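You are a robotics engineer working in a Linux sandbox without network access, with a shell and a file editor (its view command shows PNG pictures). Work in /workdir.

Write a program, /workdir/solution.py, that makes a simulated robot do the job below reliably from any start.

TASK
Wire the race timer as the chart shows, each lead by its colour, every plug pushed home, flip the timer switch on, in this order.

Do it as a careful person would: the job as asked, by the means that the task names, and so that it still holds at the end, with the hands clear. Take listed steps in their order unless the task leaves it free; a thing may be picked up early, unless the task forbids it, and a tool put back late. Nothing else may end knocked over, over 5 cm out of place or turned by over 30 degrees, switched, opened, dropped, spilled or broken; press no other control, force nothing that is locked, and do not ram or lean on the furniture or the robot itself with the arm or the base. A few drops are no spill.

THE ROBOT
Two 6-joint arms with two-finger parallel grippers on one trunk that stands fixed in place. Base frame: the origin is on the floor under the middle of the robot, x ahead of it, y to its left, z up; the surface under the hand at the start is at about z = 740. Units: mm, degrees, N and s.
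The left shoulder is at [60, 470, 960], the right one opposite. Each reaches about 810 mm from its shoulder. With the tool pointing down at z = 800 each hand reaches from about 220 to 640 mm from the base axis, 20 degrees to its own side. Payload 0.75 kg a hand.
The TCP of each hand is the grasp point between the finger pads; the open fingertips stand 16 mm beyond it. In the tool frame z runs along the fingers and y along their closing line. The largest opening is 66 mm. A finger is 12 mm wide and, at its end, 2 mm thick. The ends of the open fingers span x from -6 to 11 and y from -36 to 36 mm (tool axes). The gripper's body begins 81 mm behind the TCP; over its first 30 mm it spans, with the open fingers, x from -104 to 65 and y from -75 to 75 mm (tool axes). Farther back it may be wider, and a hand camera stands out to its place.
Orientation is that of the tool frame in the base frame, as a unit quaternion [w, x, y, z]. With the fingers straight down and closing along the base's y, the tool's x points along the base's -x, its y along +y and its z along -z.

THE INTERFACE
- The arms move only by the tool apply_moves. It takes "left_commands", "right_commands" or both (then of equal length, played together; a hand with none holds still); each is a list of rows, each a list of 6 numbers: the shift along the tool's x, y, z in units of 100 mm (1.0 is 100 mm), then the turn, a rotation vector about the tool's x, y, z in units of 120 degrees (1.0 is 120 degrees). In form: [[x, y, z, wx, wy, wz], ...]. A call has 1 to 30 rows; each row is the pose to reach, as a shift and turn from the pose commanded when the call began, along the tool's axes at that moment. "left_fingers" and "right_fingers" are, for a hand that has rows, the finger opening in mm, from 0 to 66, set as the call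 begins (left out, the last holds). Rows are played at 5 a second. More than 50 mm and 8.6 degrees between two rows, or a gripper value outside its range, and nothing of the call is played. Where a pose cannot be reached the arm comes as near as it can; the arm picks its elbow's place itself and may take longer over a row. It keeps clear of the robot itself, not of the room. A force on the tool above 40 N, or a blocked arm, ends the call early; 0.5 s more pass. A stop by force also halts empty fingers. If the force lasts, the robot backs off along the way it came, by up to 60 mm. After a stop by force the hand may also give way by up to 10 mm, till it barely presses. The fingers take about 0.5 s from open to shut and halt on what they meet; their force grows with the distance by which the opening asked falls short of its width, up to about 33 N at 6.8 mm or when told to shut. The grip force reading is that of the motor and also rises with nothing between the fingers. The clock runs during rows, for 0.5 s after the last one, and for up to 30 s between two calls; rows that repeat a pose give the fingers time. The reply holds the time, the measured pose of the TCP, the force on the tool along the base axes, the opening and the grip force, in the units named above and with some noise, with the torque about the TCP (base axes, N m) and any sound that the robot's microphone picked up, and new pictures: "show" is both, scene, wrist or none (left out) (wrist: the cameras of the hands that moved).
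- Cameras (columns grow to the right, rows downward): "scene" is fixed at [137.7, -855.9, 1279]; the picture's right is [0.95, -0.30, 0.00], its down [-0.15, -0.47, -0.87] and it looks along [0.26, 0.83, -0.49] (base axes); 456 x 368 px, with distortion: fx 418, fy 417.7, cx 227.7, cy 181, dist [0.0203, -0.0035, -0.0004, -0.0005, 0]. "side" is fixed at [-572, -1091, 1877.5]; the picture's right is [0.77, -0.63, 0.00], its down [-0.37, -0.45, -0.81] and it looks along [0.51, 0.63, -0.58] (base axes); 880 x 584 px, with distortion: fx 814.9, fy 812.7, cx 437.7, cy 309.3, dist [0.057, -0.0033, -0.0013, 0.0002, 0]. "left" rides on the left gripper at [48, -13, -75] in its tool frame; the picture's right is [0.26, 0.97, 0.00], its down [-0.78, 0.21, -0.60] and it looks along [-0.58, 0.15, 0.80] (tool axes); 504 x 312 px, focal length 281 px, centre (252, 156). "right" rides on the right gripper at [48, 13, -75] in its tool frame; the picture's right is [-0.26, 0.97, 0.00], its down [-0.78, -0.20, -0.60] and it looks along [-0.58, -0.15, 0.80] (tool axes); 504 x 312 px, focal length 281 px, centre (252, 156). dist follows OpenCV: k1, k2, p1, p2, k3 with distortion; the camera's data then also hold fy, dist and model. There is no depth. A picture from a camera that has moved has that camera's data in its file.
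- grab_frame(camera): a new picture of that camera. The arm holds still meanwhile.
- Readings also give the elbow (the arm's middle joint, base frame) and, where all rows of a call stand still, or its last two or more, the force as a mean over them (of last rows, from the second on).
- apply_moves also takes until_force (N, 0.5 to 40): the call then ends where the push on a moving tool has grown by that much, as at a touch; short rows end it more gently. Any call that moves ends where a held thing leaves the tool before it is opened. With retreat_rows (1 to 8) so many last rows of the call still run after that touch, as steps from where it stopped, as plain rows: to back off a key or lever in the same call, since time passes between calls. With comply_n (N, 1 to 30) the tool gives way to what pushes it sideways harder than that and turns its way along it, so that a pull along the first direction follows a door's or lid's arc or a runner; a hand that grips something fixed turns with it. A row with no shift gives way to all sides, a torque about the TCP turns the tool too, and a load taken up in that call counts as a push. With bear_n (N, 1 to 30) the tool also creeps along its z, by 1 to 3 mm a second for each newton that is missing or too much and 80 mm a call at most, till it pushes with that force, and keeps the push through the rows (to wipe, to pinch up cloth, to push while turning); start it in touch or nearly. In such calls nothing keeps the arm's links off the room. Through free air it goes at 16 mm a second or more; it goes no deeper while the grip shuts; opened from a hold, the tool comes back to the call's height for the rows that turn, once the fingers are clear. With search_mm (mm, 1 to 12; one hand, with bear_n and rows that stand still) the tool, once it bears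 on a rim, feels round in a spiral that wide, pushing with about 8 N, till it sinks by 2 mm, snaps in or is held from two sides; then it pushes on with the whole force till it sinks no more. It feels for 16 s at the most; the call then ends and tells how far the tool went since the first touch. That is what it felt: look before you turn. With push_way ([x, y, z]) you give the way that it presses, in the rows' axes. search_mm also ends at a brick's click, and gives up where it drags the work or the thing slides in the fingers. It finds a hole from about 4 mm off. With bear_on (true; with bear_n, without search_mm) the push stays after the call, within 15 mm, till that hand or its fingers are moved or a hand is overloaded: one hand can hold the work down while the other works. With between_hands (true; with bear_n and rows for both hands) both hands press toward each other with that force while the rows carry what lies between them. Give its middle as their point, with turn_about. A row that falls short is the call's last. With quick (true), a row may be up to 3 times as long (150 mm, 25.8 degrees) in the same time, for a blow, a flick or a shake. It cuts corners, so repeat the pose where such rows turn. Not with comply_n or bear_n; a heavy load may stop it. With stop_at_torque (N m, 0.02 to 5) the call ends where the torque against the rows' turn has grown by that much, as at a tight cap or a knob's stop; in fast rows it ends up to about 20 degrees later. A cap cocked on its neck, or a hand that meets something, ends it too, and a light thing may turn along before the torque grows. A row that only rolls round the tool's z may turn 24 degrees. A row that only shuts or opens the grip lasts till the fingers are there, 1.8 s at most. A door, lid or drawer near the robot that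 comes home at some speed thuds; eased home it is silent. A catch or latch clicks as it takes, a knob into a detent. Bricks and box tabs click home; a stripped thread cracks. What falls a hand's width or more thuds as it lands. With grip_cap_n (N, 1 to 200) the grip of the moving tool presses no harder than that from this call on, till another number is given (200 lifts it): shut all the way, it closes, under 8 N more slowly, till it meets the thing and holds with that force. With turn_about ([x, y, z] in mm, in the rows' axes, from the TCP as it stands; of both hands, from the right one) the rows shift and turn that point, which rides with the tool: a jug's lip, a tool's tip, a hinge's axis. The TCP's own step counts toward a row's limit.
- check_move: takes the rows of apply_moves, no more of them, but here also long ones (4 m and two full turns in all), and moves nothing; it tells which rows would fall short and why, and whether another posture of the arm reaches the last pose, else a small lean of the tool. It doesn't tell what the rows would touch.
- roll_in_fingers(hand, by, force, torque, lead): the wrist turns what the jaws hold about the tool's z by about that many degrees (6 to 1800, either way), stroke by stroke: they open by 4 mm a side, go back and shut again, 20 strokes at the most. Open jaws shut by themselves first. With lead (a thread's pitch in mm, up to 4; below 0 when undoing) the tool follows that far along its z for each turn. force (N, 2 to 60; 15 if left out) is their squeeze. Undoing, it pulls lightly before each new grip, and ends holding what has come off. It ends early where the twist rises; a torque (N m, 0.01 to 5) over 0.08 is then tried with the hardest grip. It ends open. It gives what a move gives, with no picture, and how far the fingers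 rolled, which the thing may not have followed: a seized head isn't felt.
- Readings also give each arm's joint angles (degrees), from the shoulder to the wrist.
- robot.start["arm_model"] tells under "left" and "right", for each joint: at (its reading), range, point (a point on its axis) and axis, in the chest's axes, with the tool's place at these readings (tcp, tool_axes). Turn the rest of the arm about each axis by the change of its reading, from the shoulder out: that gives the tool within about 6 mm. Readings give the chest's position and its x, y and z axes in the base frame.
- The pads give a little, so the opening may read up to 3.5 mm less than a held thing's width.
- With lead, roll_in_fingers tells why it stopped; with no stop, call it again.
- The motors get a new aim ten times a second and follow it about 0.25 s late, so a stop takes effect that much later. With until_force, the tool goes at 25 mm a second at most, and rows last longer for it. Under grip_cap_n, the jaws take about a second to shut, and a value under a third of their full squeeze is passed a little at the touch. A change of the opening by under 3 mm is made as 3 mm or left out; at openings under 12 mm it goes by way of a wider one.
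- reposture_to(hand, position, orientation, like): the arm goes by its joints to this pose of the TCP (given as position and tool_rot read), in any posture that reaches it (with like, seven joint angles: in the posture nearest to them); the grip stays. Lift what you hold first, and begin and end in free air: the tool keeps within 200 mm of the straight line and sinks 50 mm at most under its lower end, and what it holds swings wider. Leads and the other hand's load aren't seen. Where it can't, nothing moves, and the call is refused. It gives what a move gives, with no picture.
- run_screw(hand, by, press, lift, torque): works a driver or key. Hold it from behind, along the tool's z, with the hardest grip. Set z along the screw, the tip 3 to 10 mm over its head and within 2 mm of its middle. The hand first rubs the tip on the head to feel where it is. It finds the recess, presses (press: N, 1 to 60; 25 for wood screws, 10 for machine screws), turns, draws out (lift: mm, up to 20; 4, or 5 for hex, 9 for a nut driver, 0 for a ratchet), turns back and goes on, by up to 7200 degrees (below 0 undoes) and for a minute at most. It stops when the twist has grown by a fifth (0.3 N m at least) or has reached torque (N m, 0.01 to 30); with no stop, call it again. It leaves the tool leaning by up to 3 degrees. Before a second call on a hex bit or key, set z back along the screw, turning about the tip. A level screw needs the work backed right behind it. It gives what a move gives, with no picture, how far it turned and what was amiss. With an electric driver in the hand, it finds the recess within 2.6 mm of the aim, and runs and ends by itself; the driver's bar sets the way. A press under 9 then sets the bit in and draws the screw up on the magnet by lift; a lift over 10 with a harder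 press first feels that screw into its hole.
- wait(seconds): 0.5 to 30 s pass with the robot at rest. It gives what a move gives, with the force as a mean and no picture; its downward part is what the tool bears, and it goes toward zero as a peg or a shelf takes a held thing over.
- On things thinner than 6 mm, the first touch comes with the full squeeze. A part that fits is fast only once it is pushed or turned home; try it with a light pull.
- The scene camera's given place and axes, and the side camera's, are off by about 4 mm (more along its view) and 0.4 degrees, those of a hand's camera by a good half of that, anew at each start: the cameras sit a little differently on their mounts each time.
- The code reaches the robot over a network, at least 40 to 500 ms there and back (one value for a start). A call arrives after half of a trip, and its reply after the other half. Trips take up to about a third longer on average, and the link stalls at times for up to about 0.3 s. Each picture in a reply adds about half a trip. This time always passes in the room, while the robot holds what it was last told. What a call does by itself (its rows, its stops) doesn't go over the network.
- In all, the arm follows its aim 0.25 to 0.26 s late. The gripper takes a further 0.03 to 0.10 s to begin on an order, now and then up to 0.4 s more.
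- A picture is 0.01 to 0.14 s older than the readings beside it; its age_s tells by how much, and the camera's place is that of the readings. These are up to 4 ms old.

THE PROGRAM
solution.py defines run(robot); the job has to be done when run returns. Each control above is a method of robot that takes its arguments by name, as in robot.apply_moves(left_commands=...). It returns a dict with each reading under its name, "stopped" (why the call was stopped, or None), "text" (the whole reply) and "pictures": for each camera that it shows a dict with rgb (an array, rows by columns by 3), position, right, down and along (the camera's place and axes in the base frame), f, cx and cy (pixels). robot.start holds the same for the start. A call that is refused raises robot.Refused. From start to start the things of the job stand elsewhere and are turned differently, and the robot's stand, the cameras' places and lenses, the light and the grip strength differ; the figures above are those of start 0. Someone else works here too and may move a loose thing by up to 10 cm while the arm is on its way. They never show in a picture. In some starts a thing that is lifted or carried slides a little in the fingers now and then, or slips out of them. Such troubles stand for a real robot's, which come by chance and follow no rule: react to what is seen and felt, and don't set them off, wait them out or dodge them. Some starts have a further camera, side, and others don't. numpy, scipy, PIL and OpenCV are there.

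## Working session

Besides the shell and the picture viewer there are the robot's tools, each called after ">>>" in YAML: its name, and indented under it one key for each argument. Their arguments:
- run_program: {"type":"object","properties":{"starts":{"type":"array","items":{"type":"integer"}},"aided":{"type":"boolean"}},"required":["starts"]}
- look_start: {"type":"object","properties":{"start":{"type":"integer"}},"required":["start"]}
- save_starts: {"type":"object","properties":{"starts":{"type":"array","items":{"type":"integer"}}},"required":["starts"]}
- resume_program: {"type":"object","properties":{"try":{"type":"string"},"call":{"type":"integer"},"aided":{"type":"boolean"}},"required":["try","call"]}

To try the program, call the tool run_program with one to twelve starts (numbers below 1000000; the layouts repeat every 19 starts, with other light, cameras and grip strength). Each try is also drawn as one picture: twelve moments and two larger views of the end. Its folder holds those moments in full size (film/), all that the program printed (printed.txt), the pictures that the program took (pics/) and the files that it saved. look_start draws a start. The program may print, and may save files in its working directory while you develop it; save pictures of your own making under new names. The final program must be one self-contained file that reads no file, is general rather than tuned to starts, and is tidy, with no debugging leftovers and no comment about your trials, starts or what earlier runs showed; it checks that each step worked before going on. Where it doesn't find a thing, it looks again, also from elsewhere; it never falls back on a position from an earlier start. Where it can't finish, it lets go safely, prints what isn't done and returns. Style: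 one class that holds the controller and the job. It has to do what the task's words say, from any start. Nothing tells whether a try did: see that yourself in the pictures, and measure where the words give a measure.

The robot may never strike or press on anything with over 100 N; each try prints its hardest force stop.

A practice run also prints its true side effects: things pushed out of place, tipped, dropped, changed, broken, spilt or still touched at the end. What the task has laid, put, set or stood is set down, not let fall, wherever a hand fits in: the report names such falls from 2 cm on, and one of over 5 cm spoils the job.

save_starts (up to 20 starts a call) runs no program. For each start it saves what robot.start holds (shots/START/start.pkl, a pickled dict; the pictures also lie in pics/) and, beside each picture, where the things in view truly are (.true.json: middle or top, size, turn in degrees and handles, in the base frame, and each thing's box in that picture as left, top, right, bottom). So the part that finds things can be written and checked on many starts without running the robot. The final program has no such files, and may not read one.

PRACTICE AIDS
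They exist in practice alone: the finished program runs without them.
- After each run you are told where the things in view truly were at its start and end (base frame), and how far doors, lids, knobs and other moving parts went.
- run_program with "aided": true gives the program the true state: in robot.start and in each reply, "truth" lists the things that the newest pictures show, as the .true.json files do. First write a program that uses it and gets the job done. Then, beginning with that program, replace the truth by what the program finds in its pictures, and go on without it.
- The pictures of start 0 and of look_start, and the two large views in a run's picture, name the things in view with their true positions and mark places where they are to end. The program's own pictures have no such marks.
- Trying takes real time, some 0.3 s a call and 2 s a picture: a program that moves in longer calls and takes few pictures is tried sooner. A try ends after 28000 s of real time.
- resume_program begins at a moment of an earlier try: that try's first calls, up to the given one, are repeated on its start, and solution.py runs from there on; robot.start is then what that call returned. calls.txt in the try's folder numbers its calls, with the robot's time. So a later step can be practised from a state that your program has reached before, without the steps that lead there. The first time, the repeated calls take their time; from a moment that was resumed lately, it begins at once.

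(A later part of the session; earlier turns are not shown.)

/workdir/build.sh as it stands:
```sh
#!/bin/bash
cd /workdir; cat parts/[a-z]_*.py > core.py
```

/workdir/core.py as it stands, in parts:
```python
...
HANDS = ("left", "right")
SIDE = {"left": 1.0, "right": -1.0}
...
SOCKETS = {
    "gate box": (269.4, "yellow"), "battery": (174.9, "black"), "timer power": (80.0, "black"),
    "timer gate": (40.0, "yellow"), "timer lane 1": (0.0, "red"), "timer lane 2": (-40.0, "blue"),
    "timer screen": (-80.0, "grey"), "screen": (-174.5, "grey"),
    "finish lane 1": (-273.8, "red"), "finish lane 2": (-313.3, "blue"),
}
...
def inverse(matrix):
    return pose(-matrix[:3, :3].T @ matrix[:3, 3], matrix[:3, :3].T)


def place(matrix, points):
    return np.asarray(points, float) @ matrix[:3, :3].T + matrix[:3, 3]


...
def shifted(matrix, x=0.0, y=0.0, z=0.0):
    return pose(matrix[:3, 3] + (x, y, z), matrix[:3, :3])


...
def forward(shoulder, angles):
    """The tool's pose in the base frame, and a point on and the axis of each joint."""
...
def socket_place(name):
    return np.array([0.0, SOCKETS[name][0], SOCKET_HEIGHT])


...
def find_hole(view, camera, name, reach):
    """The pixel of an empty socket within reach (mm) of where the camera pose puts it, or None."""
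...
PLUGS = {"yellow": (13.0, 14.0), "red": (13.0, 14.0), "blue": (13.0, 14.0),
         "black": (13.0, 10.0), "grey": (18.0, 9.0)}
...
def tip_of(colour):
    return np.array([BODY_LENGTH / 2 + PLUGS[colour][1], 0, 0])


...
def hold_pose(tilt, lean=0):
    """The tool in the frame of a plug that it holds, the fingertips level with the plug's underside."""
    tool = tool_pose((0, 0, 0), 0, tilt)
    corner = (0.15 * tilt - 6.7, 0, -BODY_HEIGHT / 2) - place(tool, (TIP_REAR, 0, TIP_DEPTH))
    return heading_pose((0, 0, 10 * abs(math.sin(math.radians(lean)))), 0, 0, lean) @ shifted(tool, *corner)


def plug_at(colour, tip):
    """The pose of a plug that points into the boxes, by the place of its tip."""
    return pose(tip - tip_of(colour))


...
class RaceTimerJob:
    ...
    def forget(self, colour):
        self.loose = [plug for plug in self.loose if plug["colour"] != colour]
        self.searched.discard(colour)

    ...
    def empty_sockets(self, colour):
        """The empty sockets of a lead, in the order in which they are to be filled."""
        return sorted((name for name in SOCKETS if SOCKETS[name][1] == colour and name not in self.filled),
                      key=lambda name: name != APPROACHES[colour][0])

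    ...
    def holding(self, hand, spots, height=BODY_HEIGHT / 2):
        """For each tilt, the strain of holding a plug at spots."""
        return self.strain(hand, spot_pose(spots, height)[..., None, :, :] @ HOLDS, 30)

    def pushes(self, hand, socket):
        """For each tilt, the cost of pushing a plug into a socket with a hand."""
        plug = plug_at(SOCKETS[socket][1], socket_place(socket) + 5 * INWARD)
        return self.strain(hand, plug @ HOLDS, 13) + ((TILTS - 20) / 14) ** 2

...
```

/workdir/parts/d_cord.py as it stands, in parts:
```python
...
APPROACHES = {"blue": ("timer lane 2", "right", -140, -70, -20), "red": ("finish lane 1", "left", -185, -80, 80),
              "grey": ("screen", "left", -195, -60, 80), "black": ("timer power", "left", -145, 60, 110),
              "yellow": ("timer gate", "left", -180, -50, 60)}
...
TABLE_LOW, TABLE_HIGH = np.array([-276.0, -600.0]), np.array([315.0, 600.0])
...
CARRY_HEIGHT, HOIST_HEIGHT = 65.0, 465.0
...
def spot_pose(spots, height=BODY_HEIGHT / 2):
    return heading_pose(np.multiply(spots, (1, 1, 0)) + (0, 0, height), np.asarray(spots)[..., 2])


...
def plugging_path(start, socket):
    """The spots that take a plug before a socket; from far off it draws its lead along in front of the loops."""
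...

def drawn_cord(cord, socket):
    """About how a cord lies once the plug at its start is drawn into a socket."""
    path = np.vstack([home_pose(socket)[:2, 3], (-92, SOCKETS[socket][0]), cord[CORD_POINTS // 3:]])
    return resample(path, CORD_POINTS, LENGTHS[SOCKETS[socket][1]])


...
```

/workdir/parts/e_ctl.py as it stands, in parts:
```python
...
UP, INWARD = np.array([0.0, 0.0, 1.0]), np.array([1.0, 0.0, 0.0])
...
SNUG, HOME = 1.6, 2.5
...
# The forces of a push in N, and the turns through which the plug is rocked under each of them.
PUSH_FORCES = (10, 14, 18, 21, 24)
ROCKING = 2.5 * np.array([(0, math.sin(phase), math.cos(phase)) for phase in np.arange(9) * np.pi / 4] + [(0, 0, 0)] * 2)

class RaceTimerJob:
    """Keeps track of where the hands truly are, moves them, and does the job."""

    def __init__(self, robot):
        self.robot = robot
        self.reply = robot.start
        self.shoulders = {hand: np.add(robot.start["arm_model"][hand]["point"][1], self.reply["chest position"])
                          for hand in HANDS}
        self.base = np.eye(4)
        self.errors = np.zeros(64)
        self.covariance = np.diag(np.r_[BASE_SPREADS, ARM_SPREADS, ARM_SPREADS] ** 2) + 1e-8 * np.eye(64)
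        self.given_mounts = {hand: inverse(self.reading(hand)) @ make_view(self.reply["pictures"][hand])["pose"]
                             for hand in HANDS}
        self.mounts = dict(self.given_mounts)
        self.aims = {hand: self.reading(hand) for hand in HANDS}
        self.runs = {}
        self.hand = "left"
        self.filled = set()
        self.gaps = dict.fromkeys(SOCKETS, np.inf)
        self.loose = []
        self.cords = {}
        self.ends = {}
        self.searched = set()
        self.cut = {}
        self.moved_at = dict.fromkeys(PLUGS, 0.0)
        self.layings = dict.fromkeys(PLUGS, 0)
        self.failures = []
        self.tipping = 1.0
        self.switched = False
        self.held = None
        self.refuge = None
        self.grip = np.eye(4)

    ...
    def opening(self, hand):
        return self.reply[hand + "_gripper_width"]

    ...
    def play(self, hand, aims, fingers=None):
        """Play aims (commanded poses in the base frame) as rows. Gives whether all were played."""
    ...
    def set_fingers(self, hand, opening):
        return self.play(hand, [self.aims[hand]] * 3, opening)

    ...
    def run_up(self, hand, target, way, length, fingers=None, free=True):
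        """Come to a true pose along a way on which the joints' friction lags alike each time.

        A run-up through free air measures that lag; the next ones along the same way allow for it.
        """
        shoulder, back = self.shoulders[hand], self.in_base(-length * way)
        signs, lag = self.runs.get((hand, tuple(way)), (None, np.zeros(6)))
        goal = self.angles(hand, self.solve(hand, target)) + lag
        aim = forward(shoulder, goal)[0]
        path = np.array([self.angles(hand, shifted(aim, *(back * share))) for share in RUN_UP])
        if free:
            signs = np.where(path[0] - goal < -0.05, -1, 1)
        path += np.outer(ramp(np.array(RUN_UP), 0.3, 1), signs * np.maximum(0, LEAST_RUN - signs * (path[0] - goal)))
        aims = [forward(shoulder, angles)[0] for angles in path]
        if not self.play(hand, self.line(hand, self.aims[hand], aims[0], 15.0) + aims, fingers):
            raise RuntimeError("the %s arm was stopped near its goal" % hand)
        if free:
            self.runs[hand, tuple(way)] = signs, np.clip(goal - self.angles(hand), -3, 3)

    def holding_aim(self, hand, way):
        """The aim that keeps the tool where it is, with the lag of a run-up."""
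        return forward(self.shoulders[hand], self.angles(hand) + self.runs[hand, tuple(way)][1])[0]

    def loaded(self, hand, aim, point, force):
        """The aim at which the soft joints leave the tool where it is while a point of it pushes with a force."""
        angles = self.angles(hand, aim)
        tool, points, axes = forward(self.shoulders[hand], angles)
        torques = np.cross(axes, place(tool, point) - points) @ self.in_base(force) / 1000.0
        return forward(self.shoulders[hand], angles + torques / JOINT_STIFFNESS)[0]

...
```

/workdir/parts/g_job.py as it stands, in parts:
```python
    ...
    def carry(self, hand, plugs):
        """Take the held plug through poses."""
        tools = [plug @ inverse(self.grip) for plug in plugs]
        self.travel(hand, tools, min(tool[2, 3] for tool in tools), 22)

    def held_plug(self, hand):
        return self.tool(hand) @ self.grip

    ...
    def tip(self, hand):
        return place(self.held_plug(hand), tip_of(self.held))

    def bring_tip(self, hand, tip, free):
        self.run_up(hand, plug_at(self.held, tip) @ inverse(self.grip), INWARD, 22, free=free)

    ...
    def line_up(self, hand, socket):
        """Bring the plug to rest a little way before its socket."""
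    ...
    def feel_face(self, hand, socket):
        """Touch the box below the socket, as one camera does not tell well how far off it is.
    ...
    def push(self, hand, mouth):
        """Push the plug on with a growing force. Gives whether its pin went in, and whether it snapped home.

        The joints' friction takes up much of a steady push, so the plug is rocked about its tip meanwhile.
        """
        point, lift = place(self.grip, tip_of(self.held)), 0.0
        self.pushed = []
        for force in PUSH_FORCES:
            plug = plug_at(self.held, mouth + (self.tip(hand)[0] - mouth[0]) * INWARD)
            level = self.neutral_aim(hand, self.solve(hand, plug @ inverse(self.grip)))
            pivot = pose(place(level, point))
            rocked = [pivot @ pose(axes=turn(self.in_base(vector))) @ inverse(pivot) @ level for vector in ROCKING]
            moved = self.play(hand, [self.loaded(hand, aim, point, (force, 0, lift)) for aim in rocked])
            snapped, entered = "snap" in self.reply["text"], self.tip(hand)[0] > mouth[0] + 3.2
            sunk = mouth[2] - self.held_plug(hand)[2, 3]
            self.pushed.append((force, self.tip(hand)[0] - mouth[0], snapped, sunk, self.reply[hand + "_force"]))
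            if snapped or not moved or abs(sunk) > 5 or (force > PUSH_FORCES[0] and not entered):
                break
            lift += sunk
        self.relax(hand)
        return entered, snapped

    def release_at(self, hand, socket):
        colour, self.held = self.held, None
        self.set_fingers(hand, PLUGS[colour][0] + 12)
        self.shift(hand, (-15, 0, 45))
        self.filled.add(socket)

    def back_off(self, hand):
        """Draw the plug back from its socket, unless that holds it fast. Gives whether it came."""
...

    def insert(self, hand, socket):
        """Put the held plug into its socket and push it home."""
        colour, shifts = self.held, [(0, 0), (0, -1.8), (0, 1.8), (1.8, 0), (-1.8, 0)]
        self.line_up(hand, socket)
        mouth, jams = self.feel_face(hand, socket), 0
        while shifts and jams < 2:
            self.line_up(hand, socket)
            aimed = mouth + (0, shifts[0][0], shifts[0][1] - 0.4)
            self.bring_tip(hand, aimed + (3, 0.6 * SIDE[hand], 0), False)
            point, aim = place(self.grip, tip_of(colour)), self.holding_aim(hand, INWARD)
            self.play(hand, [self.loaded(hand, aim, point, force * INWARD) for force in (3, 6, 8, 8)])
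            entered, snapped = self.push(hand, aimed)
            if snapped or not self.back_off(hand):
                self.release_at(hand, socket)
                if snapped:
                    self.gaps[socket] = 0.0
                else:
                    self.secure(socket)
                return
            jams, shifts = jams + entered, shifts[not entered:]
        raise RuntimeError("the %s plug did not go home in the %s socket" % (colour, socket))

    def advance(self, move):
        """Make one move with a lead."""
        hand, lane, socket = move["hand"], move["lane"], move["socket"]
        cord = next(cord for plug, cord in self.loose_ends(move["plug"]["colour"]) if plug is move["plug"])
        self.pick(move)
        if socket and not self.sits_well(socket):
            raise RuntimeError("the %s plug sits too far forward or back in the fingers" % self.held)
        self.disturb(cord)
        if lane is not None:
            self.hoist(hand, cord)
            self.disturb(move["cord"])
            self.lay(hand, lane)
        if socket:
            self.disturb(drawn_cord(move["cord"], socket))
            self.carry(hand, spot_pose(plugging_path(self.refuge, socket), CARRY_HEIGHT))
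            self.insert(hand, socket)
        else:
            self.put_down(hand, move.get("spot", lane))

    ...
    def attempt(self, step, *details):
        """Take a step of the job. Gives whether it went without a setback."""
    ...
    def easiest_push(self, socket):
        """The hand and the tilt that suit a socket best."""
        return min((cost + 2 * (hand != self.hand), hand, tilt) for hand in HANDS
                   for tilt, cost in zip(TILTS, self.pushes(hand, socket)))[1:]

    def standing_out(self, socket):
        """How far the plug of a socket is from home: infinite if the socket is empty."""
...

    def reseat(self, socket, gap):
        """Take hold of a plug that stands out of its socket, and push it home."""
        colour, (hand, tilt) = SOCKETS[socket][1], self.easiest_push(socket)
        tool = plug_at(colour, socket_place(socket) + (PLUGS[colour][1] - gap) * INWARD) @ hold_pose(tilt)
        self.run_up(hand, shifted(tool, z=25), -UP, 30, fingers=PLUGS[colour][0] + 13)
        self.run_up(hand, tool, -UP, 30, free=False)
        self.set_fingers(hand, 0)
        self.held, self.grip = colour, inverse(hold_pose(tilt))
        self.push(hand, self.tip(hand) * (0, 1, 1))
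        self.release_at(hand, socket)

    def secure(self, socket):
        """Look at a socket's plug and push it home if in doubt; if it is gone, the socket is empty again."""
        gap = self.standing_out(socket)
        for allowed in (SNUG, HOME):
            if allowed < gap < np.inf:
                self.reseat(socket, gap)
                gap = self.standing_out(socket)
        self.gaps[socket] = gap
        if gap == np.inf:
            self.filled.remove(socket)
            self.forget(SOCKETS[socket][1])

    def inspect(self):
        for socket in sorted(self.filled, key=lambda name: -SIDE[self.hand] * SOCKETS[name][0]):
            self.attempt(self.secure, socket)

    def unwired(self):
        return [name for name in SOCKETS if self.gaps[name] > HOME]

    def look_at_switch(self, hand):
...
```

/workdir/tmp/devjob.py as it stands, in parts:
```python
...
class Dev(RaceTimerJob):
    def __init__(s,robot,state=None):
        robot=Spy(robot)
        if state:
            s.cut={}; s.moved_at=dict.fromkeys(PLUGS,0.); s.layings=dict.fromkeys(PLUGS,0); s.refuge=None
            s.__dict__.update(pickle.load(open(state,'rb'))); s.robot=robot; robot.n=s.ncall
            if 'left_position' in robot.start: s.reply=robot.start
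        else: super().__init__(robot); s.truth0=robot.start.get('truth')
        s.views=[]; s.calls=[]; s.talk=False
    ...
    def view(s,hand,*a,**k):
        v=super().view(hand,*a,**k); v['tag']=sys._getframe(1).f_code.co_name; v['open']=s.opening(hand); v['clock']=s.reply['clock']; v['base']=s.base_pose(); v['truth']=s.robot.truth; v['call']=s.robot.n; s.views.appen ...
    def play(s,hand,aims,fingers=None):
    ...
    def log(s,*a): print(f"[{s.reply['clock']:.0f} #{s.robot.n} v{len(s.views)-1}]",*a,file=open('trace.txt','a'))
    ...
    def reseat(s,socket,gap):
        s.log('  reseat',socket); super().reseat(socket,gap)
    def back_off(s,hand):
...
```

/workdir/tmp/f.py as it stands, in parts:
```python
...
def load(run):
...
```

```bash
cd /workdir; python3 - <<'E'
p='parts/e_ctl.py'; s=open(p).read()
old=s[s.index('        if free:\n            signs = np.where'):s.index('        path += np.outer(ramp')]
new='''        if free:
            _, points, axes = forward(shoulder, goal)
            roomier = np.cross(axes, aim[:3, 3] - points)[:, 0] * (TABLE_LOW[0] / 2 - target[0, 3])
            signs = np.sign(np.where(abs(path[0] - goal) > 0.5, path[0] - goal, roomier))
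'''
s=s.replace(old,new)
s=s.replace('''        A run-up through free air measures that lag; the next ones along the same way allow for it.
''','''        A run-up through free air measures that lag; the next ones along the same way allow for it.
        A joint that the way hardly moves gets a swing of its own, from the side with more room.
''')
s=s.replace('''PUSH_FORCES = (10''','''PUSH_FORCES = (10''')
s=s.replace('''

class RaceTimerJob''','''
# How far beside and above its socket's middle a plug is aimed, try by try.
AIMS = np.array([(0, 0), (0, -1.8), (0, 0), (0, 1.8), (0, -1.8), (0, 0), (1.8, 0), (-1.8, 0), (0, 1.8)]) - (0, 0.4)


class RaceTimerJob''')
s=s.replace('''        self.gaps = dict.fromkeys(SOCKETS, np.inf)
''','''        self.gaps = dict.fromkeys(SOCKETS, np.inf)
        self.misses = dict.fromkeys(SOCKETS, 0)
''')
open(p,'w').write(s)

p='parts/d_cord.py'; s=open(p).read()
s=s.replace('''def drawn_cord(''','''def retreat_spot(colour):
    """Where a lead's first plug can be put down from before its socket, without pushing the cord back."""
    socket, hand, x = APPROACHES[colour][:3]
    return np.array([x, SOCKETS[socket][0] - 35 * SIDE[hand], -75 * SIDE[hand]])


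def drawn_cord(''')
open(p,'w').write(s)

p='parts/g_job.py'; s=open(p).read()
old=s[s.index('    def insert(self'):s.index('    def advance(')]
new='''    def insert(self, hand, socket):
        """Put the held plug into its socket and push it home. A miss turns it in the fingers, and a jam more so."""
        colour = self.held
        for _ in range(2):
            self.line_up(hand, socket)
            aimed = self.feel_face(hand, socket) + np.r_[0, AIMS[self.misses[socket] % len(AIMS)]]
            self.line_up(hand, socket)
            self.bring_tip(hand, aimed + (3, 0.6 * SIDE[hand], 0), False)
            point, aim = place(self.grip, tip_of(colour)), self.holding_aim(hand, INWARD)
            self.play(hand, [self.loaded(hand, aim, point, force * INWARD) for force in (3, 6, 8, 8)])
            entered, snapped = self.push(hand, aimed)
            if snapped or not self.back_off(hand):
                self.release_at(hand, socket)
                if snapped:
                    self.gaps[socket] = 0.0
                else:
                    self.secure(socket)
                return
            self.misses[socket] += 1
            if entered:
                break
        raise RuntimeError("the %s plug did not go home in the %s socket" % (colour, socket))

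'''
s=s.replace(old,new)
s=s.replace('''            snapped, entered = "snap" in self.reply["text"], self.tip(hand)[0] > mouth[0] + 3.2
            sunk = mouth[2] - self.held_plug(hand)[2, 3]
''','''            depth, sunk = self.tip(hand)[0] - mouth[0], mouth[2] - self.held_plug(hand)[2, 3]
            snapped, entered = "snap" in self.reply["text"], depth > 3.2
            slipping = abs(sunk) > 5 or depth > PLUGS[self.held][1] + 3
''')
s=s.replace("if snapped or not moved or abs(sunk) > 5 or (force","if snapped or slipping or not moved or (force")
s=s.replace('''            self.carry(hand, spot_pose(plugging_path(self.refuge, socket), CARRY_HEIGHT))
''','''            self.carry(hand, spot_pose(plugging_path(self.refuge, socket), CARRY_HEIGHT))
            if len(self.empty_sockets(self.held)) == 2:
                self.refuge = retreat_spot(self.held)
''')
old=s[s.index('    def reseat(self'):s.index('    def unwired(')]
new='''    def reseat(self, socket, gap):
        """Take hold of a plug that stands out of its socket, and push it home. Gives how far out it is then."""
        colour, (hand, tilt) = SOCKETS[socket][1], self.easiest_push(socket)
        tool = plug_at(colour, socket_place(socket) + (PLUGS[colour][1] - gap) * INWARD) @ hold_pose(tilt)
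        self.run_up(hand, shifted(tool, z=25), -UP, 30, fingers=PLUGS[colour][0] + 13)
        self.run_up(hand, tool, -UP, 30, free=False)
        self.set_fingers(hand, 0)
        self.held, self.grip, there = colour, inverse(hold_pose(tilt)), self.opening(hand) > 8
        if there:
            self.push(hand, self.tip(hand) * (0, 1, 1))
        self.release_at(hand, socket)
        return self.standing_out(socket) if there else np.inf

    def secure(self, socket):
        """Look at a socket's plug and push it home if in doubt; if it is gone, the socket is empty again."""
        self.filled.add(socket)
        gap = self.standing_out(socket)
        for allowed in (SNUG, HOME):
            if allowed < gap < np.inf:
                gap = self.reseat(socket, gap)
        self.gaps[socket] = gap
        if gap == np.inf:
            self.filled.remove(socket)
            self.forget(SOCKETS[socket][1])

    def inspect(self):
        for socket in sorted(SOCKETS, key=lambda name: -SIDE[self.hand] * SOCKETS[name][0]):
            self.attempt(self.secure, socket)

'''
s=s.replace(old,new)
open(p,'w').write(s)
p='tmp/devjob.py'; s=open(p).read()
s=s.replace("s.views.append(v); return v","[w.pop('even',0) for w in s.views[-9:-8]]; s.views.append(v); return v")
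s=s.replace("s.log('  reseat',socket); super().reseat(socket,gap)","s.log('  reseat',socket); return super().reseat(socket,gap)")
s=s.replace("s.refuge=None\n","s.refuge=None; s.misses=dict.fromkeys(SOCKETS,0)\n")
open(p,'w').write(s)
E
./build.sh; cd tmp; cat > t33.py <<'E'
from f import *
import glob, tracemalloc
n=0
for run in sorted(glob.glob('../runs/028_*/log.pkl'))+sorted(glob.glob('../runs/020_*/log.pkl')):
    run=run.split('/')[2]; D=load(run)
    for i,v in enumerate(D['views']):
        if v['tag']!='standing_out': continue
        P=v['held'][0]; name=min(SOCKETS,key=lambda n:abs(SOCKETS[n][0]-P[1,3])); n+=1
        if find_hole(v,v['pose'],name,2) is not None: print(run[-2:],i,name,'%.2f'%v['held'][1],end='; ')
print(n)
for r in ('028_start76','028_start77','028_start88'):
    d=pickle.load(open(f'../runs/{r}/s3.pkl','rb')); j=RaceTimerJob.__new__(RaceTimerJob); j.__dict__.update(d)
    for c in APPROACHES:
        s=APPROACHES[c][0]
        print(r[-2:],c,[(h[0],np.minimum(j.holding(h,retreat_spot(c)),999).round().astype(int).tolist()) for h in HANDS if j.pushes(h,s).min()<50])
E
export OMP_NUM_THREADS=1 OPENBLAS_NUM_THREADS=1; python3 t33.py; grep -h CHECK ../runs/028_*/trace.txt | awk '{for(i=1;i<=NF;i++) if($i=="fit") print $(i-1)}' | sort -n | uniq -c | awk '{printf "%s:%s ",$2,$1}'; grep CHECK.*screen ../runs/028_start81/trace.txt
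```

```text
63 365 timer screen 0.24; 208
76 blue [('l', [0, 0, 1, 105, 126]), ('r', [0, 0, 0, 1, 104])]
76 red [('r', [0, 0, 0, 0, 0])]
76 grey [('r', [0, 0, 0, 0, 0])]
76 black [('l', [0, 0, 1, 2, 2])]
76 yellow [('l', [0, 0, 1, 3, 104])]
77 blue [('r', [0, 0, 0, 1, 2])]
77 red [('r', [0, 0, 0, 0, 0])]
77 grey [('r', [0, 0, 0, 0, 0])]
77 black [('l', [0, 0, 0, 1, 2])]
77 yellow [('l', [0, 0, 0, 1, 3]), ('r', [0, 1, 105, 122, 125])]
88 blue [('r', [0, 0, 0, 1, 2])]
88 red [('r', [0, 0, 0, 0, 0])]
88 grey [('r', [0, 0, 0, 0, 0])]
88 black [('l', [0, 0, 0, 0, 2]), ('r', [0, 2, 108, 123, 126])]
88 yellow [('r', [0, 0, 0, 0, 105])]
0.0:5 0.1:10 0.2:7 0.3:12 0.4:17 0.5:9 0.6:6 0.7:5 0.8:3 1.0:2 1.1:1 1.2:1 1.3:1 1.4:1 1.6:1 [1156 #590 v134] CHECK timer screen 1.4 fit 0.89 [-14.   0.   1.]
[1159 #592 v135] CHECK screen 1.6 fit 0.96 [-15.   -0.5   1. ]
[1189 #605 v136] CHECK screen 0.2 fit 0.97 [-14.   -0.5   1. ]
```

>>> run_program:
  starts: [86,89,90,91,92,93,94,99,101,102,107]
  aided: true

```text
start 86: the program ran to its end; ended at 851 s after 491 calls; force stops 0; side effects: none; picture: runs/029_start86/film.png
truly, at the start (base frame, mm): red lead middle [266.0, 211.0, 743.0]; red plug middle [248.0, 425.0, 746.0], turned 5.0 degrees; red plug middle [283.0, -2.0, 746.0], turned -175.0 degrees; black lead middle [239.0, -243.0, 743.0]; black plug middle [241.0, -106.0, 746.0], turned -1.0 degrees; black plug middle [238.0, -380.0, 746.0], turned 179.0 degrees; grey lead middle [335.0, 335.0, 743.0]; grey plug middle [334.0, 471.0, 746.0], turned 0.0 degrees; grey plug middle [336.0, 198.0, 746.0], turned -180.0 degrees; blue lead middle [413.0, -117.0, 743.0]; blue plug middle [397.0, 97.0, 746.0], turned 4.0 degrees; blue plug middle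 [428.0, -330.0, 746.0], turned -176.0 degrees; yellow lead middle [366.0, -61.0, 743.0]; yellow plug middle [328.0, 134.0, 746.0], turned 11.0 degrees; yellow plug middle [405.0, -256.0, 746.0], turned -169.0 degrees; timer switch middle [528.0, -12.0, 816.0], slid to 0.0 (shut 0.0, open 15.0)
truly, at the end (base frame, mm): red lead middle [381.0, -98.0, 759.0]; red plug middle [469.0, 35.0, 780.0], turned -90.0 degrees; red plug middle [469.0, -240.0, 780.0], turned -90.0 degrees; black lead middle [397.0, 154.0, 762.0]; black plug middle [467.0, 210.0, 780.0], turned -90.0 degrees; black plug middle [467.0, 115.0, 780.0], turned -91.0 degrees; grey lead middle [394.0, -85.0, 767.0]; grey plug middle [466.0, -140.0, 781.0], turned -90.0 degrees; grey plug middle [466.0, -45.0, 780.0], turned -90.0 degrees; blue lead middle [382.0, -147.0, 758.0]; blue plug middle [469.0, -280.0, 780.0], turned -90.0 degrees; blue plug middle [469.0, -5.0, 780.0], turned -89.0 degrees; yellow lead middle [380.0, 195.0, 759.0]; yellow plug middle [469.0, 75.0, 780.0], turned -90.0 degrees; yellow plug middle [469.0, 305.0, 780.0], turned -90.0 degrees; timer switch middle [528.0, -28.0, 816.0], slid to 15.0 (shut 0.0, open 15.0)
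truly, parts that move: timer switch slides from 0 (shut) to 15 (open) mm: 0 at the start, 0 to 15 on the way, 15 at the end
MARK insp1 t 806.0 call 452
MARK switch t 826.1 call 473
All leads are plugged in and the timer is on.

start 89: the program ran to its end; ended at 1221 s after 602 calls; force stops 0; side effects: none; picture: runs/029_start89/film.png
truly, at the start (base frame, mm): red lead middle [392.0, 113.0, 744.0]; red plug middle [425.0, 325.0, 747.0], turned 1.0 degrees; red plug middle [357.0, -99.0, 746.0], turned 174.0 degrees; black lead middle [340.0, -188.0, 743.0]; black plug middle [296.0, -59.0, 746.0], turned 19.0 degrees; black plug middle [384.0, -317.0, 746.0], turned -161.0 degrees; grey lead middle [415.0, 267.0, 743.0]; grey plug middle [407.0, 403.0, 746.0], turned 3.0 degrees; grey plug middle [422.0, 131.0, 746.0], turned -177.0 degrees; blue lead middle [416.0, -165.0, 743.0]; blue plug middle [427.0, 48.0, 746.0], turned -3.0 degrees; blue plug middle [403.0, -379.0, 746.0], turned 177.0 degrees; yellow lead middle [368.0, 95.0, 744.0]; yellow plug middle [372.0, 278.0, 746.0], turned -23.0 degrees; yellow plug middle [416.0, -93.0, 746.0], turned -170.0 degrees; timer switch middle [528.0, -12.0, 816.0], slid to 0.0 (shut 0.0, open 15.0)
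truly, at the end (base frame, mm): red lead middle [381.0, -97.0, 759.0]; red plug middle [469.0, -240.0, 780.0], turned -90.0 degrees; red plug middle [469.0, 35.0, 780.0], turned -90.0 degrees; black lead middle [397.0, 154.0, 763.0]; black plug middle [466.0, 115.0, 781.0], turned -90.0 degrees; black plug middle [466.0, 210.0, 781.0], turned -90.0 degrees; grey lead middle [395.0, -85.0, 768.0]; grey plug middle [466.0, -45.0, 780.0], turned -90.0 degrees; grey plug middle [466.0, -140.0, 781.0], turned -89.0 degrees; blue lead middle [382.0, -147.0, 758.0]; blue plug middle [469.0, -5.0, 780.0], turned -90.0 degrees; blue plug middle [469.0, -280.0, 780.0], turned -90.0 degrees; yellow lead middle [381.0, 195.0, 759.0]; yellow plug middle [469.0, 75.0, 780.0], turned -90.0 degrees; yellow plug middle [469.0, 305.0, 780.0], turned -90.0 degrees; timer switch middle [528.0, -27.0, 816.0], slid to 15.0 (shut 0.0, open 15.0)
truly, parts that move: timer switch slides from 0 (shut) to 15 (open) mm: 0 at the start, 0 to 15 on the way, 15 at the end
MARK insp1 t 1163.7 call 563
MARK switch t 1190.0 call 584
All leads are plugged in and the timer is on.

start 90: the program ran to its end; ended at 972 s after 558 calls; force stops 0; side effects: none; picture: runs/029_start90/film.png
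truly, at the start (base frame, mm): red lead middle [274.0, 248.0, 743.0]; red plug middle [260.0, 462.0, 746.0], turned 4.0 degrees; red plug middle [288.0, 35.0, 746.0], turned -176.0 degrees; black lead middle [268.0, -206.0, 743.0]; black plug middle [252.0, -70.0, 746.0], turned 7.0 degrees; black plug middle [284.0, -341.0, 746.0], turned -173.0 degrees; grey lead middle [310.0, 285.0, 743.0]; grey plug middle [298.0, 421.0, 746.0], turned 5.0 degrees; grey plug middle [323.0, 149.0, 746.0], turned -175.0 degrees; blue lead middle [416.0, -62.0, 743.0]; blue plug middle [423.0, 152.0, 746.0], turned -2.0 degrees; blue plug middle [410.0, -276.0, 746.0], turned 179.0 degrees; yellow lead middle [384.0, 25.0, 743.0]; yellow plug middle [364.0, 223.0, 746.0], turned 5.0 degrees; yellow plug middle [417.0, -172.0, 747.0], turned -165.0 degrees; timer switch middle [528.0, -12.0, 816.0], slid to 0.0 (shut 0.0, open 15.0)
truly, at the end (base frame, mm): red lead middle [381.0, -97.0, 759.0]; red plug middle [469.0, 35.0, 780.0], turned -90.0 degrees; red plug middle [469.0, -240.0, 780.0], turned -90.0 degrees; black lead middle [398.0, 154.0, 762.0]; black plug middle [467.0, 210.0, 780.0], turned -91.0 degrees; black plug middle [466.0, 115.0, 780.0], turned -91.0 degrees; grey lead middle [396.0, -85.0, 765.0]; grey plug middle [466.0, -140.0, 781.0], turned -90.0 degrees; grey plug middle [466.0, -45.0, 781.0], turned -90.0 degrees; blue lead middle [382.0, -146.0, 757.0]; blue plug middle [469.0, -280.0, 780.0], turned -90.0 degrees; blue plug middle [469.0, -5.0, 780.0], turned -90.0 degrees; yellow lead middle [381.0, 196.0, 758.0]; yellow plug middle [469.0, 75.0, 780.0], turned -91.0 degrees; yellow plug middle [469.0, 305.0, 780.0], turned -90.0 degrees;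 timer switch middle [528.0, -28.0, 816.0], slid to 15.0 (shut 0.0, open 15.0)
truly, parts that move: timer switch slides from 0 (shut) to 15 (open) mm: 0 at the start, 0 to 15 on the way, 15 at the end
MARK insp1 t 925.6 call 519
MARK switch t 946.5 call 540
All leads are plugged in and the timer is on.

start 91: the program ran to its end; ended at 1186 s after 551 calls; force stops 0; side effects: none; picture: runs/029_start91/film.png
truly, at the start (base frame, mm): red lead middle [355.0, 236.0, 743.0]; red plug middle [411.0, 443.0, 746.0], turned -15.0 degrees; red plug middle [299.0, 29.0, 746.0], turned 165.0 degrees; black lead middle [316.0, -316.0, 743.0]; black plug middle [320.0, -179.0, 746.0], turned -2.0 degrees; black plug middle [312.0, -452.0, 746.0], turned 178.0 degrees; grey lead middle [456.0, 218.0, 743.0]; grey plug middle [428.0, 351.0, 746.0], turned 12.0 degrees; grey plug middle [483.0, 84.0, 746.0], turned -168.0 degrees; blue lead middle [382.0, -232.0, 743.0]; blue plug middle [367.0, -19.0, 746.0], turned 5.0 degrees; blue plug middle [387.0, -446.0, 746.0], turned -180.0 degrees; yellow lead middle [420.0, -135.0, 743.0]; yellow plug middle [372.0, 58.0, 746.0], turned 14.0 degrees; yellow plug middle [469.0, -328.0, 746.0], turned -166.0 degrees; timer switch middle [578.0, -62.0, 816.0], slid to 0.0 (shut 0.0, open 15.0)
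truly, at the end (base frame, mm): red lead middle [430.0, -148.0, 759.0]; red plug middle [519.0, -15.0, 780.0], turned -90.0 degrees; red plug middle [519.0, -290.0, 780.0], turned -90.0 degrees; black lead middle [447.0, 105.0, 762.0]; black plug middle [516.0, 65.0, 780.0], turned -90.0 degrees; black plug middle [517.0, 160.0, 781.0], turned -90.0 degrees; grey lead middle [445.0, -135.0, 768.0]; grey plug middle [516.0, -95.0, 780.0], turned -90.0 degrees; grey plug middle [516.0, -190.0, 781.0], turned -89.0 degrees; blue lead middle [431.0, -197.0, 759.0]; blue plug middle [519.0, -55.0, 780.0], turned -90.0 degrees; blue plug middle [519.0, -330.0, 780.0], turned -90.0 degrees; yellow lead middle [431.0, 145.0, 758.0]; yellow plug middle [519.0, 25.0, 780.0], turned -90.0 degrees; yellow plug middle [519.0, 255.0, 780.0], turned -90.0 degrees; timer switch middle [578.0, -78.0, 816.0], slid to 15.0 (shut 0.0, open 15.0)
truly, parts that move: timer switch slides from 0 (shut) to 15 (open) mm: 0 at the start, 0 to 15 on the way, 15 at the end
MARK insp1 t 1123.6 call 512
MARK switch t 1153.0 call 533
All leads are plugged in and the timer is on.

start 92: the program ran to its end; ended at 1336 s after 621 calls; force stops 0; side effects: none; picture: runs/029_start92/film.png
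truly, at the start (base frame, mm): red lead middle [302.0, 105.0, 743.0]; red plug middle [295.0, 319.0, 746.0], turned 2.0 degrees; red plug middle [309.0, -109.0, 746.0], turned -178.0 degrees; black lead middle [246.0, -281.0, 743.0]; black plug middle [253.0, -144.0, 746.0], turned -3.0 degrees; black plug middle [239.0, -417.0, 746.0], turned 177.0 degrees; grey lead middle [362.0, 311.0, 743.0]; grey plug middle [384.0, 446.0, 746.0], turned -10.0 degrees; grey plug middle [339.0, 177.0, 746.0], turned 170.0 degrees; blue lead middle [322.0, -150.0, 743.0]; blue plug middle [339.0, 64.0, 746.0], turned -5.0 degrees; blue plug middle [305.0, -363.0, 746.0], turned 175.0 degrees; yellow lead middle [390.0, 43.0, 743.0]; yellow plug middle [371.0, 241.0, 746.0], turned 6.0 degrees; yellow plug middle [410.0, -155.0, 746.0], turned -174.0 degrees; timer switch middle [528.0, -12.0, 816.0], slid to 0.0 (shut 0.0, open 15.0)
truly, at the end (base frame, mm): red lead middle [381.0, -98.0, 759.0]; red plug middle [469.0, -240.0, 780.0], turned -90.0 degrees; red plug middle [469.0, 35.0, 780.0], turned -90.0 degrees; black lead middle [398.0, 154.0, 763.0]; black plug middle [467.0, 210.0, 780.0], turned -91.0 degrees; black plug middle [466.0, 115.0, 781.0], turned -90.0 degrees; grey lead middle [395.0, -84.0, 766.0]; grey plug middle [466.0, -45.0, 779.0], turned -90.0 degrees; grey plug middle [466.0, -140.0, 780.0], turned -89.0 degrees; blue lead middle [382.0, -147.0, 758.0]; blue plug middle [469.0, -5.0, 780.0], turned -89.0 degrees; blue plug middle [469.0, -280.0, 780.0], turned -90.0 degrees; yellow lead middle [381.0, 195.0, 757.0]; yellow plug middle [469.0, 305.0, 780.0], turned -90.0 degrees; yellow plug middle [469.0, 75.0, 780.0], turned -90.0 degrees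; timer switch middle [528.0, -28.0, 816.0], slid to 15.0 (shut 0.0, open 15.0)
truly, parts that move: timer switch slides from 0 (shut) to 15 (open) mm: 0 at the start, 0 to 15 on the way, 15 at the end
MARK insp1 t 1273.8 call 582
MARK switch t 1302.8 call 603
All leads are plugged in and the timer is on.

start 93: the program ran to its end; ended at 988 s after 553 calls; force stops 0; side effects: none; picture: runs/029_start93/film.png
truly, at the start (base frame, mm): red lead middle [296.0, 319.0, 743.0]; red plug middle [323.0, 531.0, 746.0], turned -7.0 degrees; red plug middle [268.0, 107.0, 746.0], turned 173.0 degrees; black lead middle [251.0, -255.0, 743.0]; black plug middle [233.0, -120.0, 746.0], turned 8.0 degrees; black plug middle [270.0, -391.0, 746.0], turned -172.0 degrees; grey lead middle [343.0, 308.0, 743.0]; grey plug middle [362.0, 443.0, 746.0], turned -8.0 degrees; grey plug middle [323.0, 173.0, 746.0], turned 172.0 degrees; blue lead middle [348.0, -105.0, 743.0]; blue plug middle [327.0, 108.0, 746.0], turned 6.0 degrees; blue plug middle [369.0, -318.0, 746.0], turned -174.0 degrees; yellow lead middle [421.0, -79.0, 743.0]; yellow plug middle [425.0, 120.0, 746.0], turned -1.0 degrees; yellow plug middle [417.0, -278.0, 746.0], turned 179.0 degrees; timer switch middle [528.0, -12.0, 816.0], slid to 0.0 (shut 0.0, open 15.0)
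truly, at the end (base frame, mm): red lead middle [381.0, -97.0, 759.0]; red plug middle [469.0, 35.0, 780.0], turned -90.0 degrees; red plug middle [469.0, -240.0, 780.0], turned -90.0 degrees; black lead middle [397.0, 155.0, 762.0]; black plug middle [467.0, 210.0, 780.0], turned -91.0 degrees; black plug middle [467.0, 115.0, 780.0], turned -91.0 degrees; grey lead middle [394.0, -85.0, 767.0]; grey plug middle [466.0, -140.0, 781.0], turned -90.0 degrees; grey plug middle [466.0, -45.0, 780.0], turned -90.0 degrees; blue lead middle [382.0, -146.0, 757.0]; blue plug middle [469.0, -280.0, 780.0], turned -90.0 degrees; blue plug middle [469.0, -5.0, 780.0], turned -89.0 degrees; yellow lead middle [381.0, 196.0, 759.0]; yellow plug middle [469.0, 75.0, 780.0], turned -91.0 degrees; yellow plug middle [469.0, 305.0, 780.0], turned -90.0 degrees; timer switch middle [528.0, -27.0, 816.0], slid to 15.0 (shut 0.0, open 15.0)
truly, parts that move: timer switch slides from 0 (shut) to 15 (open) mm: 0 at the start, 0 to 15 on the way, 15 at the end
MARK insp1 t 939.7 call 514
MARK switch t 961.1 call 535
All leads are plugged in and the timer is on.

start 94: the program crashed; ended at 134 s after 81 calls; force stops 0; side effects: none; picture: runs/029_start94/film.png
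truly, at the start (base frame, mm): red lead middle [352.0, 278.0, 743.0]; red plug middle [300.0, 484.0, 746.0], turned 9.0 degrees; red plug middle [409.0, 72.0, 746.0], turned -165.0 degrees; black lead middle [302.0, -123.0, 745.0]; black plug middle [243.0, 1.0, 746.0], turned 20.0 degrees; black plug middle [385.0, -229.0, 747.0], turned -134.0 degrees; grey lead middle [322.0, 291.0, 745.0]; grey plug middle [346.0, 424.0, 747.0], turned -14.0 degrees; grey plug middle [307.0, 155.0, 746.0], turned 175.0 degrees; blue lead middle [331.0, -195.0, 743.0]; blue plug middle [287.0, 14.0, 746.0], turned 12.0 degrees; blue plug middle [377.0, -404.0, 746.0], turned -165.0 degrees; yellow lead middle [428.0, 81.0, 743.0]; yellow plug middle [437.0, 280.0, 746.0], turned -2.0 degrees; yellow plug middle [420.0, -118.0, 746.0], turned 178.0 degrees; timer switch middle [528.0, -12.0, 816.0], slid to 0.0 (shut 0.0, open 15.0)
truly, at the end (base frame, mm): red lead middle [352.0, 278.0, 743.0]; red plug middle [300.0, 484.0, 746.0], turned 9.0 degrees; red plug middle [409.0, 72.0, 746.0], turned -165.0 degrees; black lead middle [302.0, -123.0, 745.0]; black plug middle [243.0, 1.0, 746.0], turned 20.0 degrees; black plug middle [385.0, -229.0, 747.0], turned -134.0 degrees; grey lead middle [322.0, 291.0, 745.0]; grey plug middle [346.0, 424.0, 747.0], turned -14.0 degrees; grey plug middle [307.0, 155.0, 746.0], turned 175.0 degrees; blue lead middle [331.0, -195.0, 743.0]; blue plug middle [287.0, 14.0, 746.0], turned 12.0 degrees; blue plug middle [377.0, -404.0, 746.0], turned -165.0 degrees; yellow lead middle [491.0, 553.0, 743.0]; yellow plug middle [689.0, 558.0, 747.0], turned -91.0 degrees; yellow plug middle [295.0, 566.0, 746.0], turned 81.0 degrees; timer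 switch middle [528.0, -12.0, 816.0], slid to 0.0 (shut 0.0, open 15.0)
truly, parts that move: timer switch slides from 0 (shut) to 15 (open) mm: 0 at the start, 0 to 0 on the way, 0 at the end
Traceback (most recent call last):
  File "solution.py", line 5, in run
    try: j.do_job()
         ~~~~~~~~^^
  File "/workdir/core.py", line 1961, in do_job
    self.wire()
    ~~~~~~~~~^^
  File "/workdir/core.py", line 1861, in wire
    if not self.attempt(self.advance, move):
           ~~~~~~~~~~~~^^^^^^^^^^^^^^^^^^^^
  File "/workdir/tmp/devjob.py", line 68, in attempt
    return super().attempt(f,*a)
           ~~~~~~~~~~~~~~~^^^^^^
  File "/workdir/core.py", line 1843, in attempt
    step(*details)
    ~~~~^^^^^^^^^^
  File "/workdir/tmp/devjob.py", line 66, in f
    try: step(*a)
         ~~~~^^^^
  File "/workdir/core.py", line 1809, in advance
    self.pick(move)
    ~~~~~~~~~^^^^^^
  File "/workdir/tmp/devjob.py", line 79, in pick
    super().pick(m); v=s.views[-1]
    ~~~~~~~~~~~~^^^
  File "/workdir/core.py", line 1615, in pick
    plug = self.locate(hand, move["plug"])
  File "/workdir/core.py", line 1600, in locate
    self.travel(hand, [min(stations, key=lambda tool: round(self.strain(hand, tool, 66) / 3))], 100, fingers=66)
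    ~~~~~~~~~~~^^^^^^^^^^^^^^^^^^^^^^^^^^^^^^^^^^^^^^^^^^^^^^^^^^^^^^^^^^^^^^^^^^^^^^^^^^^^^^^^^^^^^^^^^^^^^^^^^
  File "/workdir/core.py", line 1221, in travel
    self.follow(hand, path[1:], fingers)
    ~~~~~~~~~~~^^^^^^^^^^^^^^^^^^^^^^^^^
  File "/workdir/core.py", line 1182, in follow
    if not self.play(hand, aims + aims[-1:], fingers):
           ~~~~~~~~~^^^^^^^^^^^^^^^^^^^^^^^^^^^^^^^^^
  File "/workdir/tmp/devjob.py", line 29, in play
    ok=super().play(hand,aims,fingers); r=s.reply
  File "/workdir/core.py", line 1149, in play
    self.aims[hand] = self.renewed_aim(hand) if short else rows[played - 1]
                      ~~~~~~~~~~~~~~~~^^^^^^
  File "/workdir/tmp/devjob.py", line 91, in renewed_aim
    s.log('  SHORT',re.findall(r'out of reach.*',s.reply['text'])[0][40:130],s.tool(hand)[:3,3]); return super().renewed_aim(hand)
                                                                                                         ~~~~~~~~~~~~~~~~~~~^^^^^^
  File "/workdir/core.py", line 1157, in renewed_aim
    self.take(hand, self.robot.reposture_to(
                    ^^^^^^^^^^^^^^^^^^^^^^^
AttributeError: 'Spy' object has no attribute 'reposture_to'

start 99: the program ran to its end; ended at 1083 s after 599 calls; force stops 0; side effects: none; picture: runs/029_start99/film.png
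truly, at the start (base frame, mm): red lead middle [264.0, 196.0, 743.0]; red plug middle [296.0, 407.0, 746.0], turned -9.0 degrees; red plug middle [232.0, -16.0, 746.0], turned 171.0 degrees; black lead middle [338.0, -265.0, 743.0]; black plug middle [276.0, -143.0, 746.0], turned 27.0 degrees; black plug middle [400.0, -387.0, 746.0], turned -153.0 degrees; grey lead middle [380.0, 355.0, 743.0]; grey plug middle [331.0, 482.0, 746.0], turned 21.0 degrees; grey plug middle [430.0, 227.0, 746.0], turned -159.0 degrees; blue lead middle [395.0, -155.0, 743.0]; blue plug middle [448.0, 52.0, 746.0], turned -15.0 degrees; blue plug middle [341.0, -362.0, 747.0], turned 165.0 degrees; yellow lead middle [375.0, 62.0, 743.0]; yellow plug middle [361.0, 260.0, 746.0], turned 5.0 degrees; yellow plug middle [376.0, -135.0, 746.0], turned 176.0 degrees; timer switch middle [528.0, -12.0, 816.0], slid to 0.0 (shut 0.0, open 15.0)
truly, at the end (base frame, mm): red lead middle [381.0, -99.0, 758.0]; red plug middle [469.0, -240.0, 780.0], turned -90.0 degrees; red plug middle [469.0, 35.0, 780.0], turned -90.0 degrees; black lead middle [397.0, 155.0, 763.0]; black plug middle [466.0, 115.0, 781.0], turned -91.0 degrees; black plug middle [466.0, 210.0, 781.0], turned -91.0 degrees; grey lead middle [394.0, -85.0, 767.0]; grey plug middle [466.0, -140.0, 781.0], turned -90.0 degrees; grey plug middle [466.0, -45.0, 780.0], turned -90.0 degrees; blue lead middle [382.0, -147.0, 756.0]; blue plug middle [469.0, -280.0, 780.0], turned -90.0 degrees; blue plug middle [469.0, -5.0, 780.0], turned -89.0 degrees; yellow lead middle [381.0, 196.0, 758.0]; yellow plug middle [469.0, 305.0, 780.0], turned -90.0 degrees; yellow plug middle [469.0, 75.0, 780.0], turned -90.0 degrees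; timer switch middle [528.0, -27.0, 816.0], slid to 15.0 (shut 0.0, open 15.0)
truly, parts that move: timer switch slides from 0 (shut) to 15 (open) mm: 0 at the start, 0 to 15 on the way, 15 at the end
MARK insp1 t 1034.7 call 560
MARK switch t 1056.5 call 581
All leads are plugged in and the timer is on.

start 101: the program ran to its end; ended at 1348 s after 605 calls; force stops 0; side effects: none; picture: runs/029_start101/film.png
truly, at the start (base frame, mm): red lead middle [417.0, 41.0, 744.0]; red plug middle [402.0, 253.0, 746.0], turned 0.0 degrees; red plug middle [426.0, -170.0, 746.0], turned 178.0 degrees; black lead middle [398.0, -296.0, 743.0]; black plug middle [346.0, -170.0, 746.0], turned 22.0 degrees; black plug middle [450.0, -423.0, 746.0], turned -158.0 degrees; grey lead middle [432.0, 254.0, 743.0]; grey plug middle [378.0, 380.0, 746.0], turned 23.0 degrees; grey plug middle [486.0, 129.0, 746.0], turned -157.0 degrees; blue lead middle [362.0, -181.0, 743.0]; blue plug middle [381.0, 32.0, 746.0], turned -5.0 degrees; blue plug middle [342.0, -394.0, 746.0], turned 175.0 degrees; yellow lead middle [449.0, -58.0, 744.0]; yellow plug middle [444.0, 119.0, 747.0], turned -24.0 degrees; yellow plug middle [494.0, -241.0, 746.0], turned -180.0 degrees; timer switch middle [578.0, -62.0, 816.0], slid to 0.0 (shut 0.0, open 15.0)
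truly, at the end (base frame, mm): red lead middle [431.0, -149.0, 758.0]; red plug middle [519.0, -290.0, 780.0], turned -90.0 degrees; red plug middle [519.0, -15.0, 780.0], turned -89.0 degrees; black lead middle [448.0, 105.0, 762.0]; black plug middle [517.0, 160.0, 780.0], turned -91.0 degrees; black plug middle [516.0, 65.0, 781.0], turned -90.0 degrees; grey lead middle [444.0, -135.0, 768.0]; grey plug middle [516.0, -190.0, 780.0], turned -90.0 degrees; grey plug middle [516.0, -95.0, 780.0], turned -90.0 degrees; blue lead middle [432.0, -196.0, 757.0]; blue plug middle [519.0, -330.0, 780.0], turned -90.0 degrees; blue plug middle [519.0, -55.0, 780.0], turned -90.0 degrees; yellow lead middle [431.0, 145.0, 758.0]; yellow plug middle [519.0, 25.0, 780.0], turned -90.0 degrees; yellow plug middle [519.0, 255.0, 780.0], turned -90.0 degrees; timer switch middle [578.0, -78.0, 816.0], slid to 15.0 (shut 0.0, open 15.0)
truly, parts that move: timer switch slides from 0 (shut) to 15 (open) mm: 0 at the start, 0 to 15 on the way, 15 at the end
MARK insp1 t 1282.2 call 566
MARK switch t 1313.7 call 587
All leads are plugged in and the timer is on.

start 102: the program ran to its end; ended at 1005 s after 581 calls; force stops 0; side effects: none; picture: runs/029_start102/film.png
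truly, at the start (base frame, mm): red lead middle [314.0, 231.0, 743.0]; red plug middle [345.0, 443.0, 746.0], turned -8.0 degrees; red plug middle [284.0, 20.0, 746.0], turned 172.0 degrees; black lead middle [332.0, -295.0, 743.0]; black plug middle [297.0, -163.0, 746.0], turned 15.0 degrees; black plug middle [366.0, -428.0, 746.0], turned -165.0 degrees; grey lead middle [450.0, 118.0, 743.0]; grey plug middle [457.0, 254.0, 746.0], turned -3.0 degrees; grey plug middle [443.0, -19.0, 746.0], turned 177.0 degrees; blue lead middle [423.0, -169.0, 743.0]; blue plug middle [413.0, 45.0, 746.0], turned 2.0 degrees; blue plug middle [428.0, -383.0, 746.0], turned -178.0 degrees; yellow lead middle [383.0, 7.0, 743.0]; yellow plug middle [357.0, 204.0, 746.0], turned 8.0 degrees; yellow plug middle [408.0, -191.0, 746.0], turned -174.0 degrees; timer switch middle [528.0, -112.0, 816.0], slid to 0.0 (shut 0.0, open 15.0)
truly, at the end (base frame, mm): red lead middle [381.0, -199.0, 758.0]; red plug middle [469.0, -340.0, 780.0], turned -90.0 degrees; red plug middle [469.0, -65.0, 780.0], turned -89.0 degrees; black lead middle [398.0, 54.0, 763.0]; black plug middle [466.0, 110.0, 781.0], turned -90.0 degrees; black plug middle [467.0, 15.0, 780.0], turned -90.0 degrees; grey lead middle [394.0, -184.0, 771.0]; grey plug middle [466.0, -145.0, 781.0], turned -90.0 degrees; grey plug middle [466.0, -240.0, 781.0], turned -89.0 degrees; blue lead middle [382.0, -247.0, 757.0]; blue plug middle [469.0, -380.0, 780.0], turned -90.0 degrees; blue plug middle [469.0, -105.0, 780.0], turned -89.0 degrees; yellow lead middle [381.0, 95.0, 759.0]; yellow plug middle [469.0, -25.0, 780.0], turned -90.0 degrees; yellow plug middle [469.0, 205.0, 780.0], turned -90.0 degrees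; timer switch middle [528.0, -127.0, 816.0], slid to 15.0 (shut 0.0, open 15.0)
truly, parts that move: timer switch slides from 0 (shut) to 15 (open) mm: 0 at the start, 0 to 15 on the way, 15 at the end
Setback: the red plug sits too far forward or back in the fingers
MARK insp1 t 958.8 call 542
MARK switch t 980.2 call 563
All leads are plugged in and the timer is on.

start 107: the program ran to its end; ended at 1209 s after 699 calls; force stops 0; side effects: none; picture: runs/029_start107/film.png
truly, at the start (base frame, mm): red lead middle [381.0, 126.0, 743.0]; red plug middle [426.0, 335.0, 746.0], turned -12.0 degrees; red plug middle [336.0, -83.0, 746.0], turned 168.0 degrees; black lead middle [372.0, -236.0, 743.0]; black plug middle [414.0, -105.0, 746.0], turned -18.0 degrees; black plug middle [330.0, -365.0, 746.0], turned 162.0 degrees; grey lead middle [456.0, 77.0, 745.0]; grey plug middle [435.0, 211.0, 746.0], turned 6.0 degrees; grey plug middle [492.0, -55.0, 748.0], turned -160.0 degrees; blue lead middle [452.0, -360.0, 743.0]; blue plug middle [498.0, -151.0, 746.0], turned -12.0 degrees; blue plug middle [406.0, -569.0, 746.0], turned 168.0 degrees; yellow lead middle [441.0, -157.0, 743.0]; yellow plug middle [486.0, 37.0, 746.0], turned -12.0 degrees; yellow plug middle [397.0, -351.0, 746.0], turned 167.0 degrees; timer switch middle [578.0, -112.0, 816.0], slid to 0.0 (shut 0.0, open 15.0)
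truly, at the end (base frame, mm): red lead middle [431.0, -198.0, 759.0]; red plug middle [519.0, -65.0, 780.0], turned -90.0 degrees; red plug middle [519.0, -340.0, 780.0], turned -90.0 degrees; black lead middle [447.0, 55.0, 762.0]; black plug middle [516.0, 15.0, 781.0], turned -90.0 degrees; black plug middle [517.0, 110.0, 780.0], turned -91.0 degrees; grey lead middle [447.0, -184.0, 763.0]; grey plug middle [516.0, -145.0, 781.0], turned -90.0 degrees; grey plug middle [516.0, -240.0, 780.0], turned -90.0 degrees; blue lead middle [432.0, -247.0, 757.0]; blue plug middle [519.0, -380.0, 780.0], turned -90.0 degrees; blue plug middle [519.0, -105.0, 780.0], turned -89.0 degrees; yellow lead middle [431.0, 94.0, 758.0]; yellow plug middle [519.0, -25.0, 780.0], turned -90.0 degrees; timer switch middle [578.0, -128.0, 816.0], slid to 15.0 (shut 0.0, open 15.0)
truly, parts that move: timer switch slides from 0 (shut) to 15 (open) mm: 0 at the start, 0 to 15 on the way, 15 at the end
MARK insp1 t 1135.8 call 648
MARK switch t 1182.3 call 681
All leads are plugged in and the timer is on.
```

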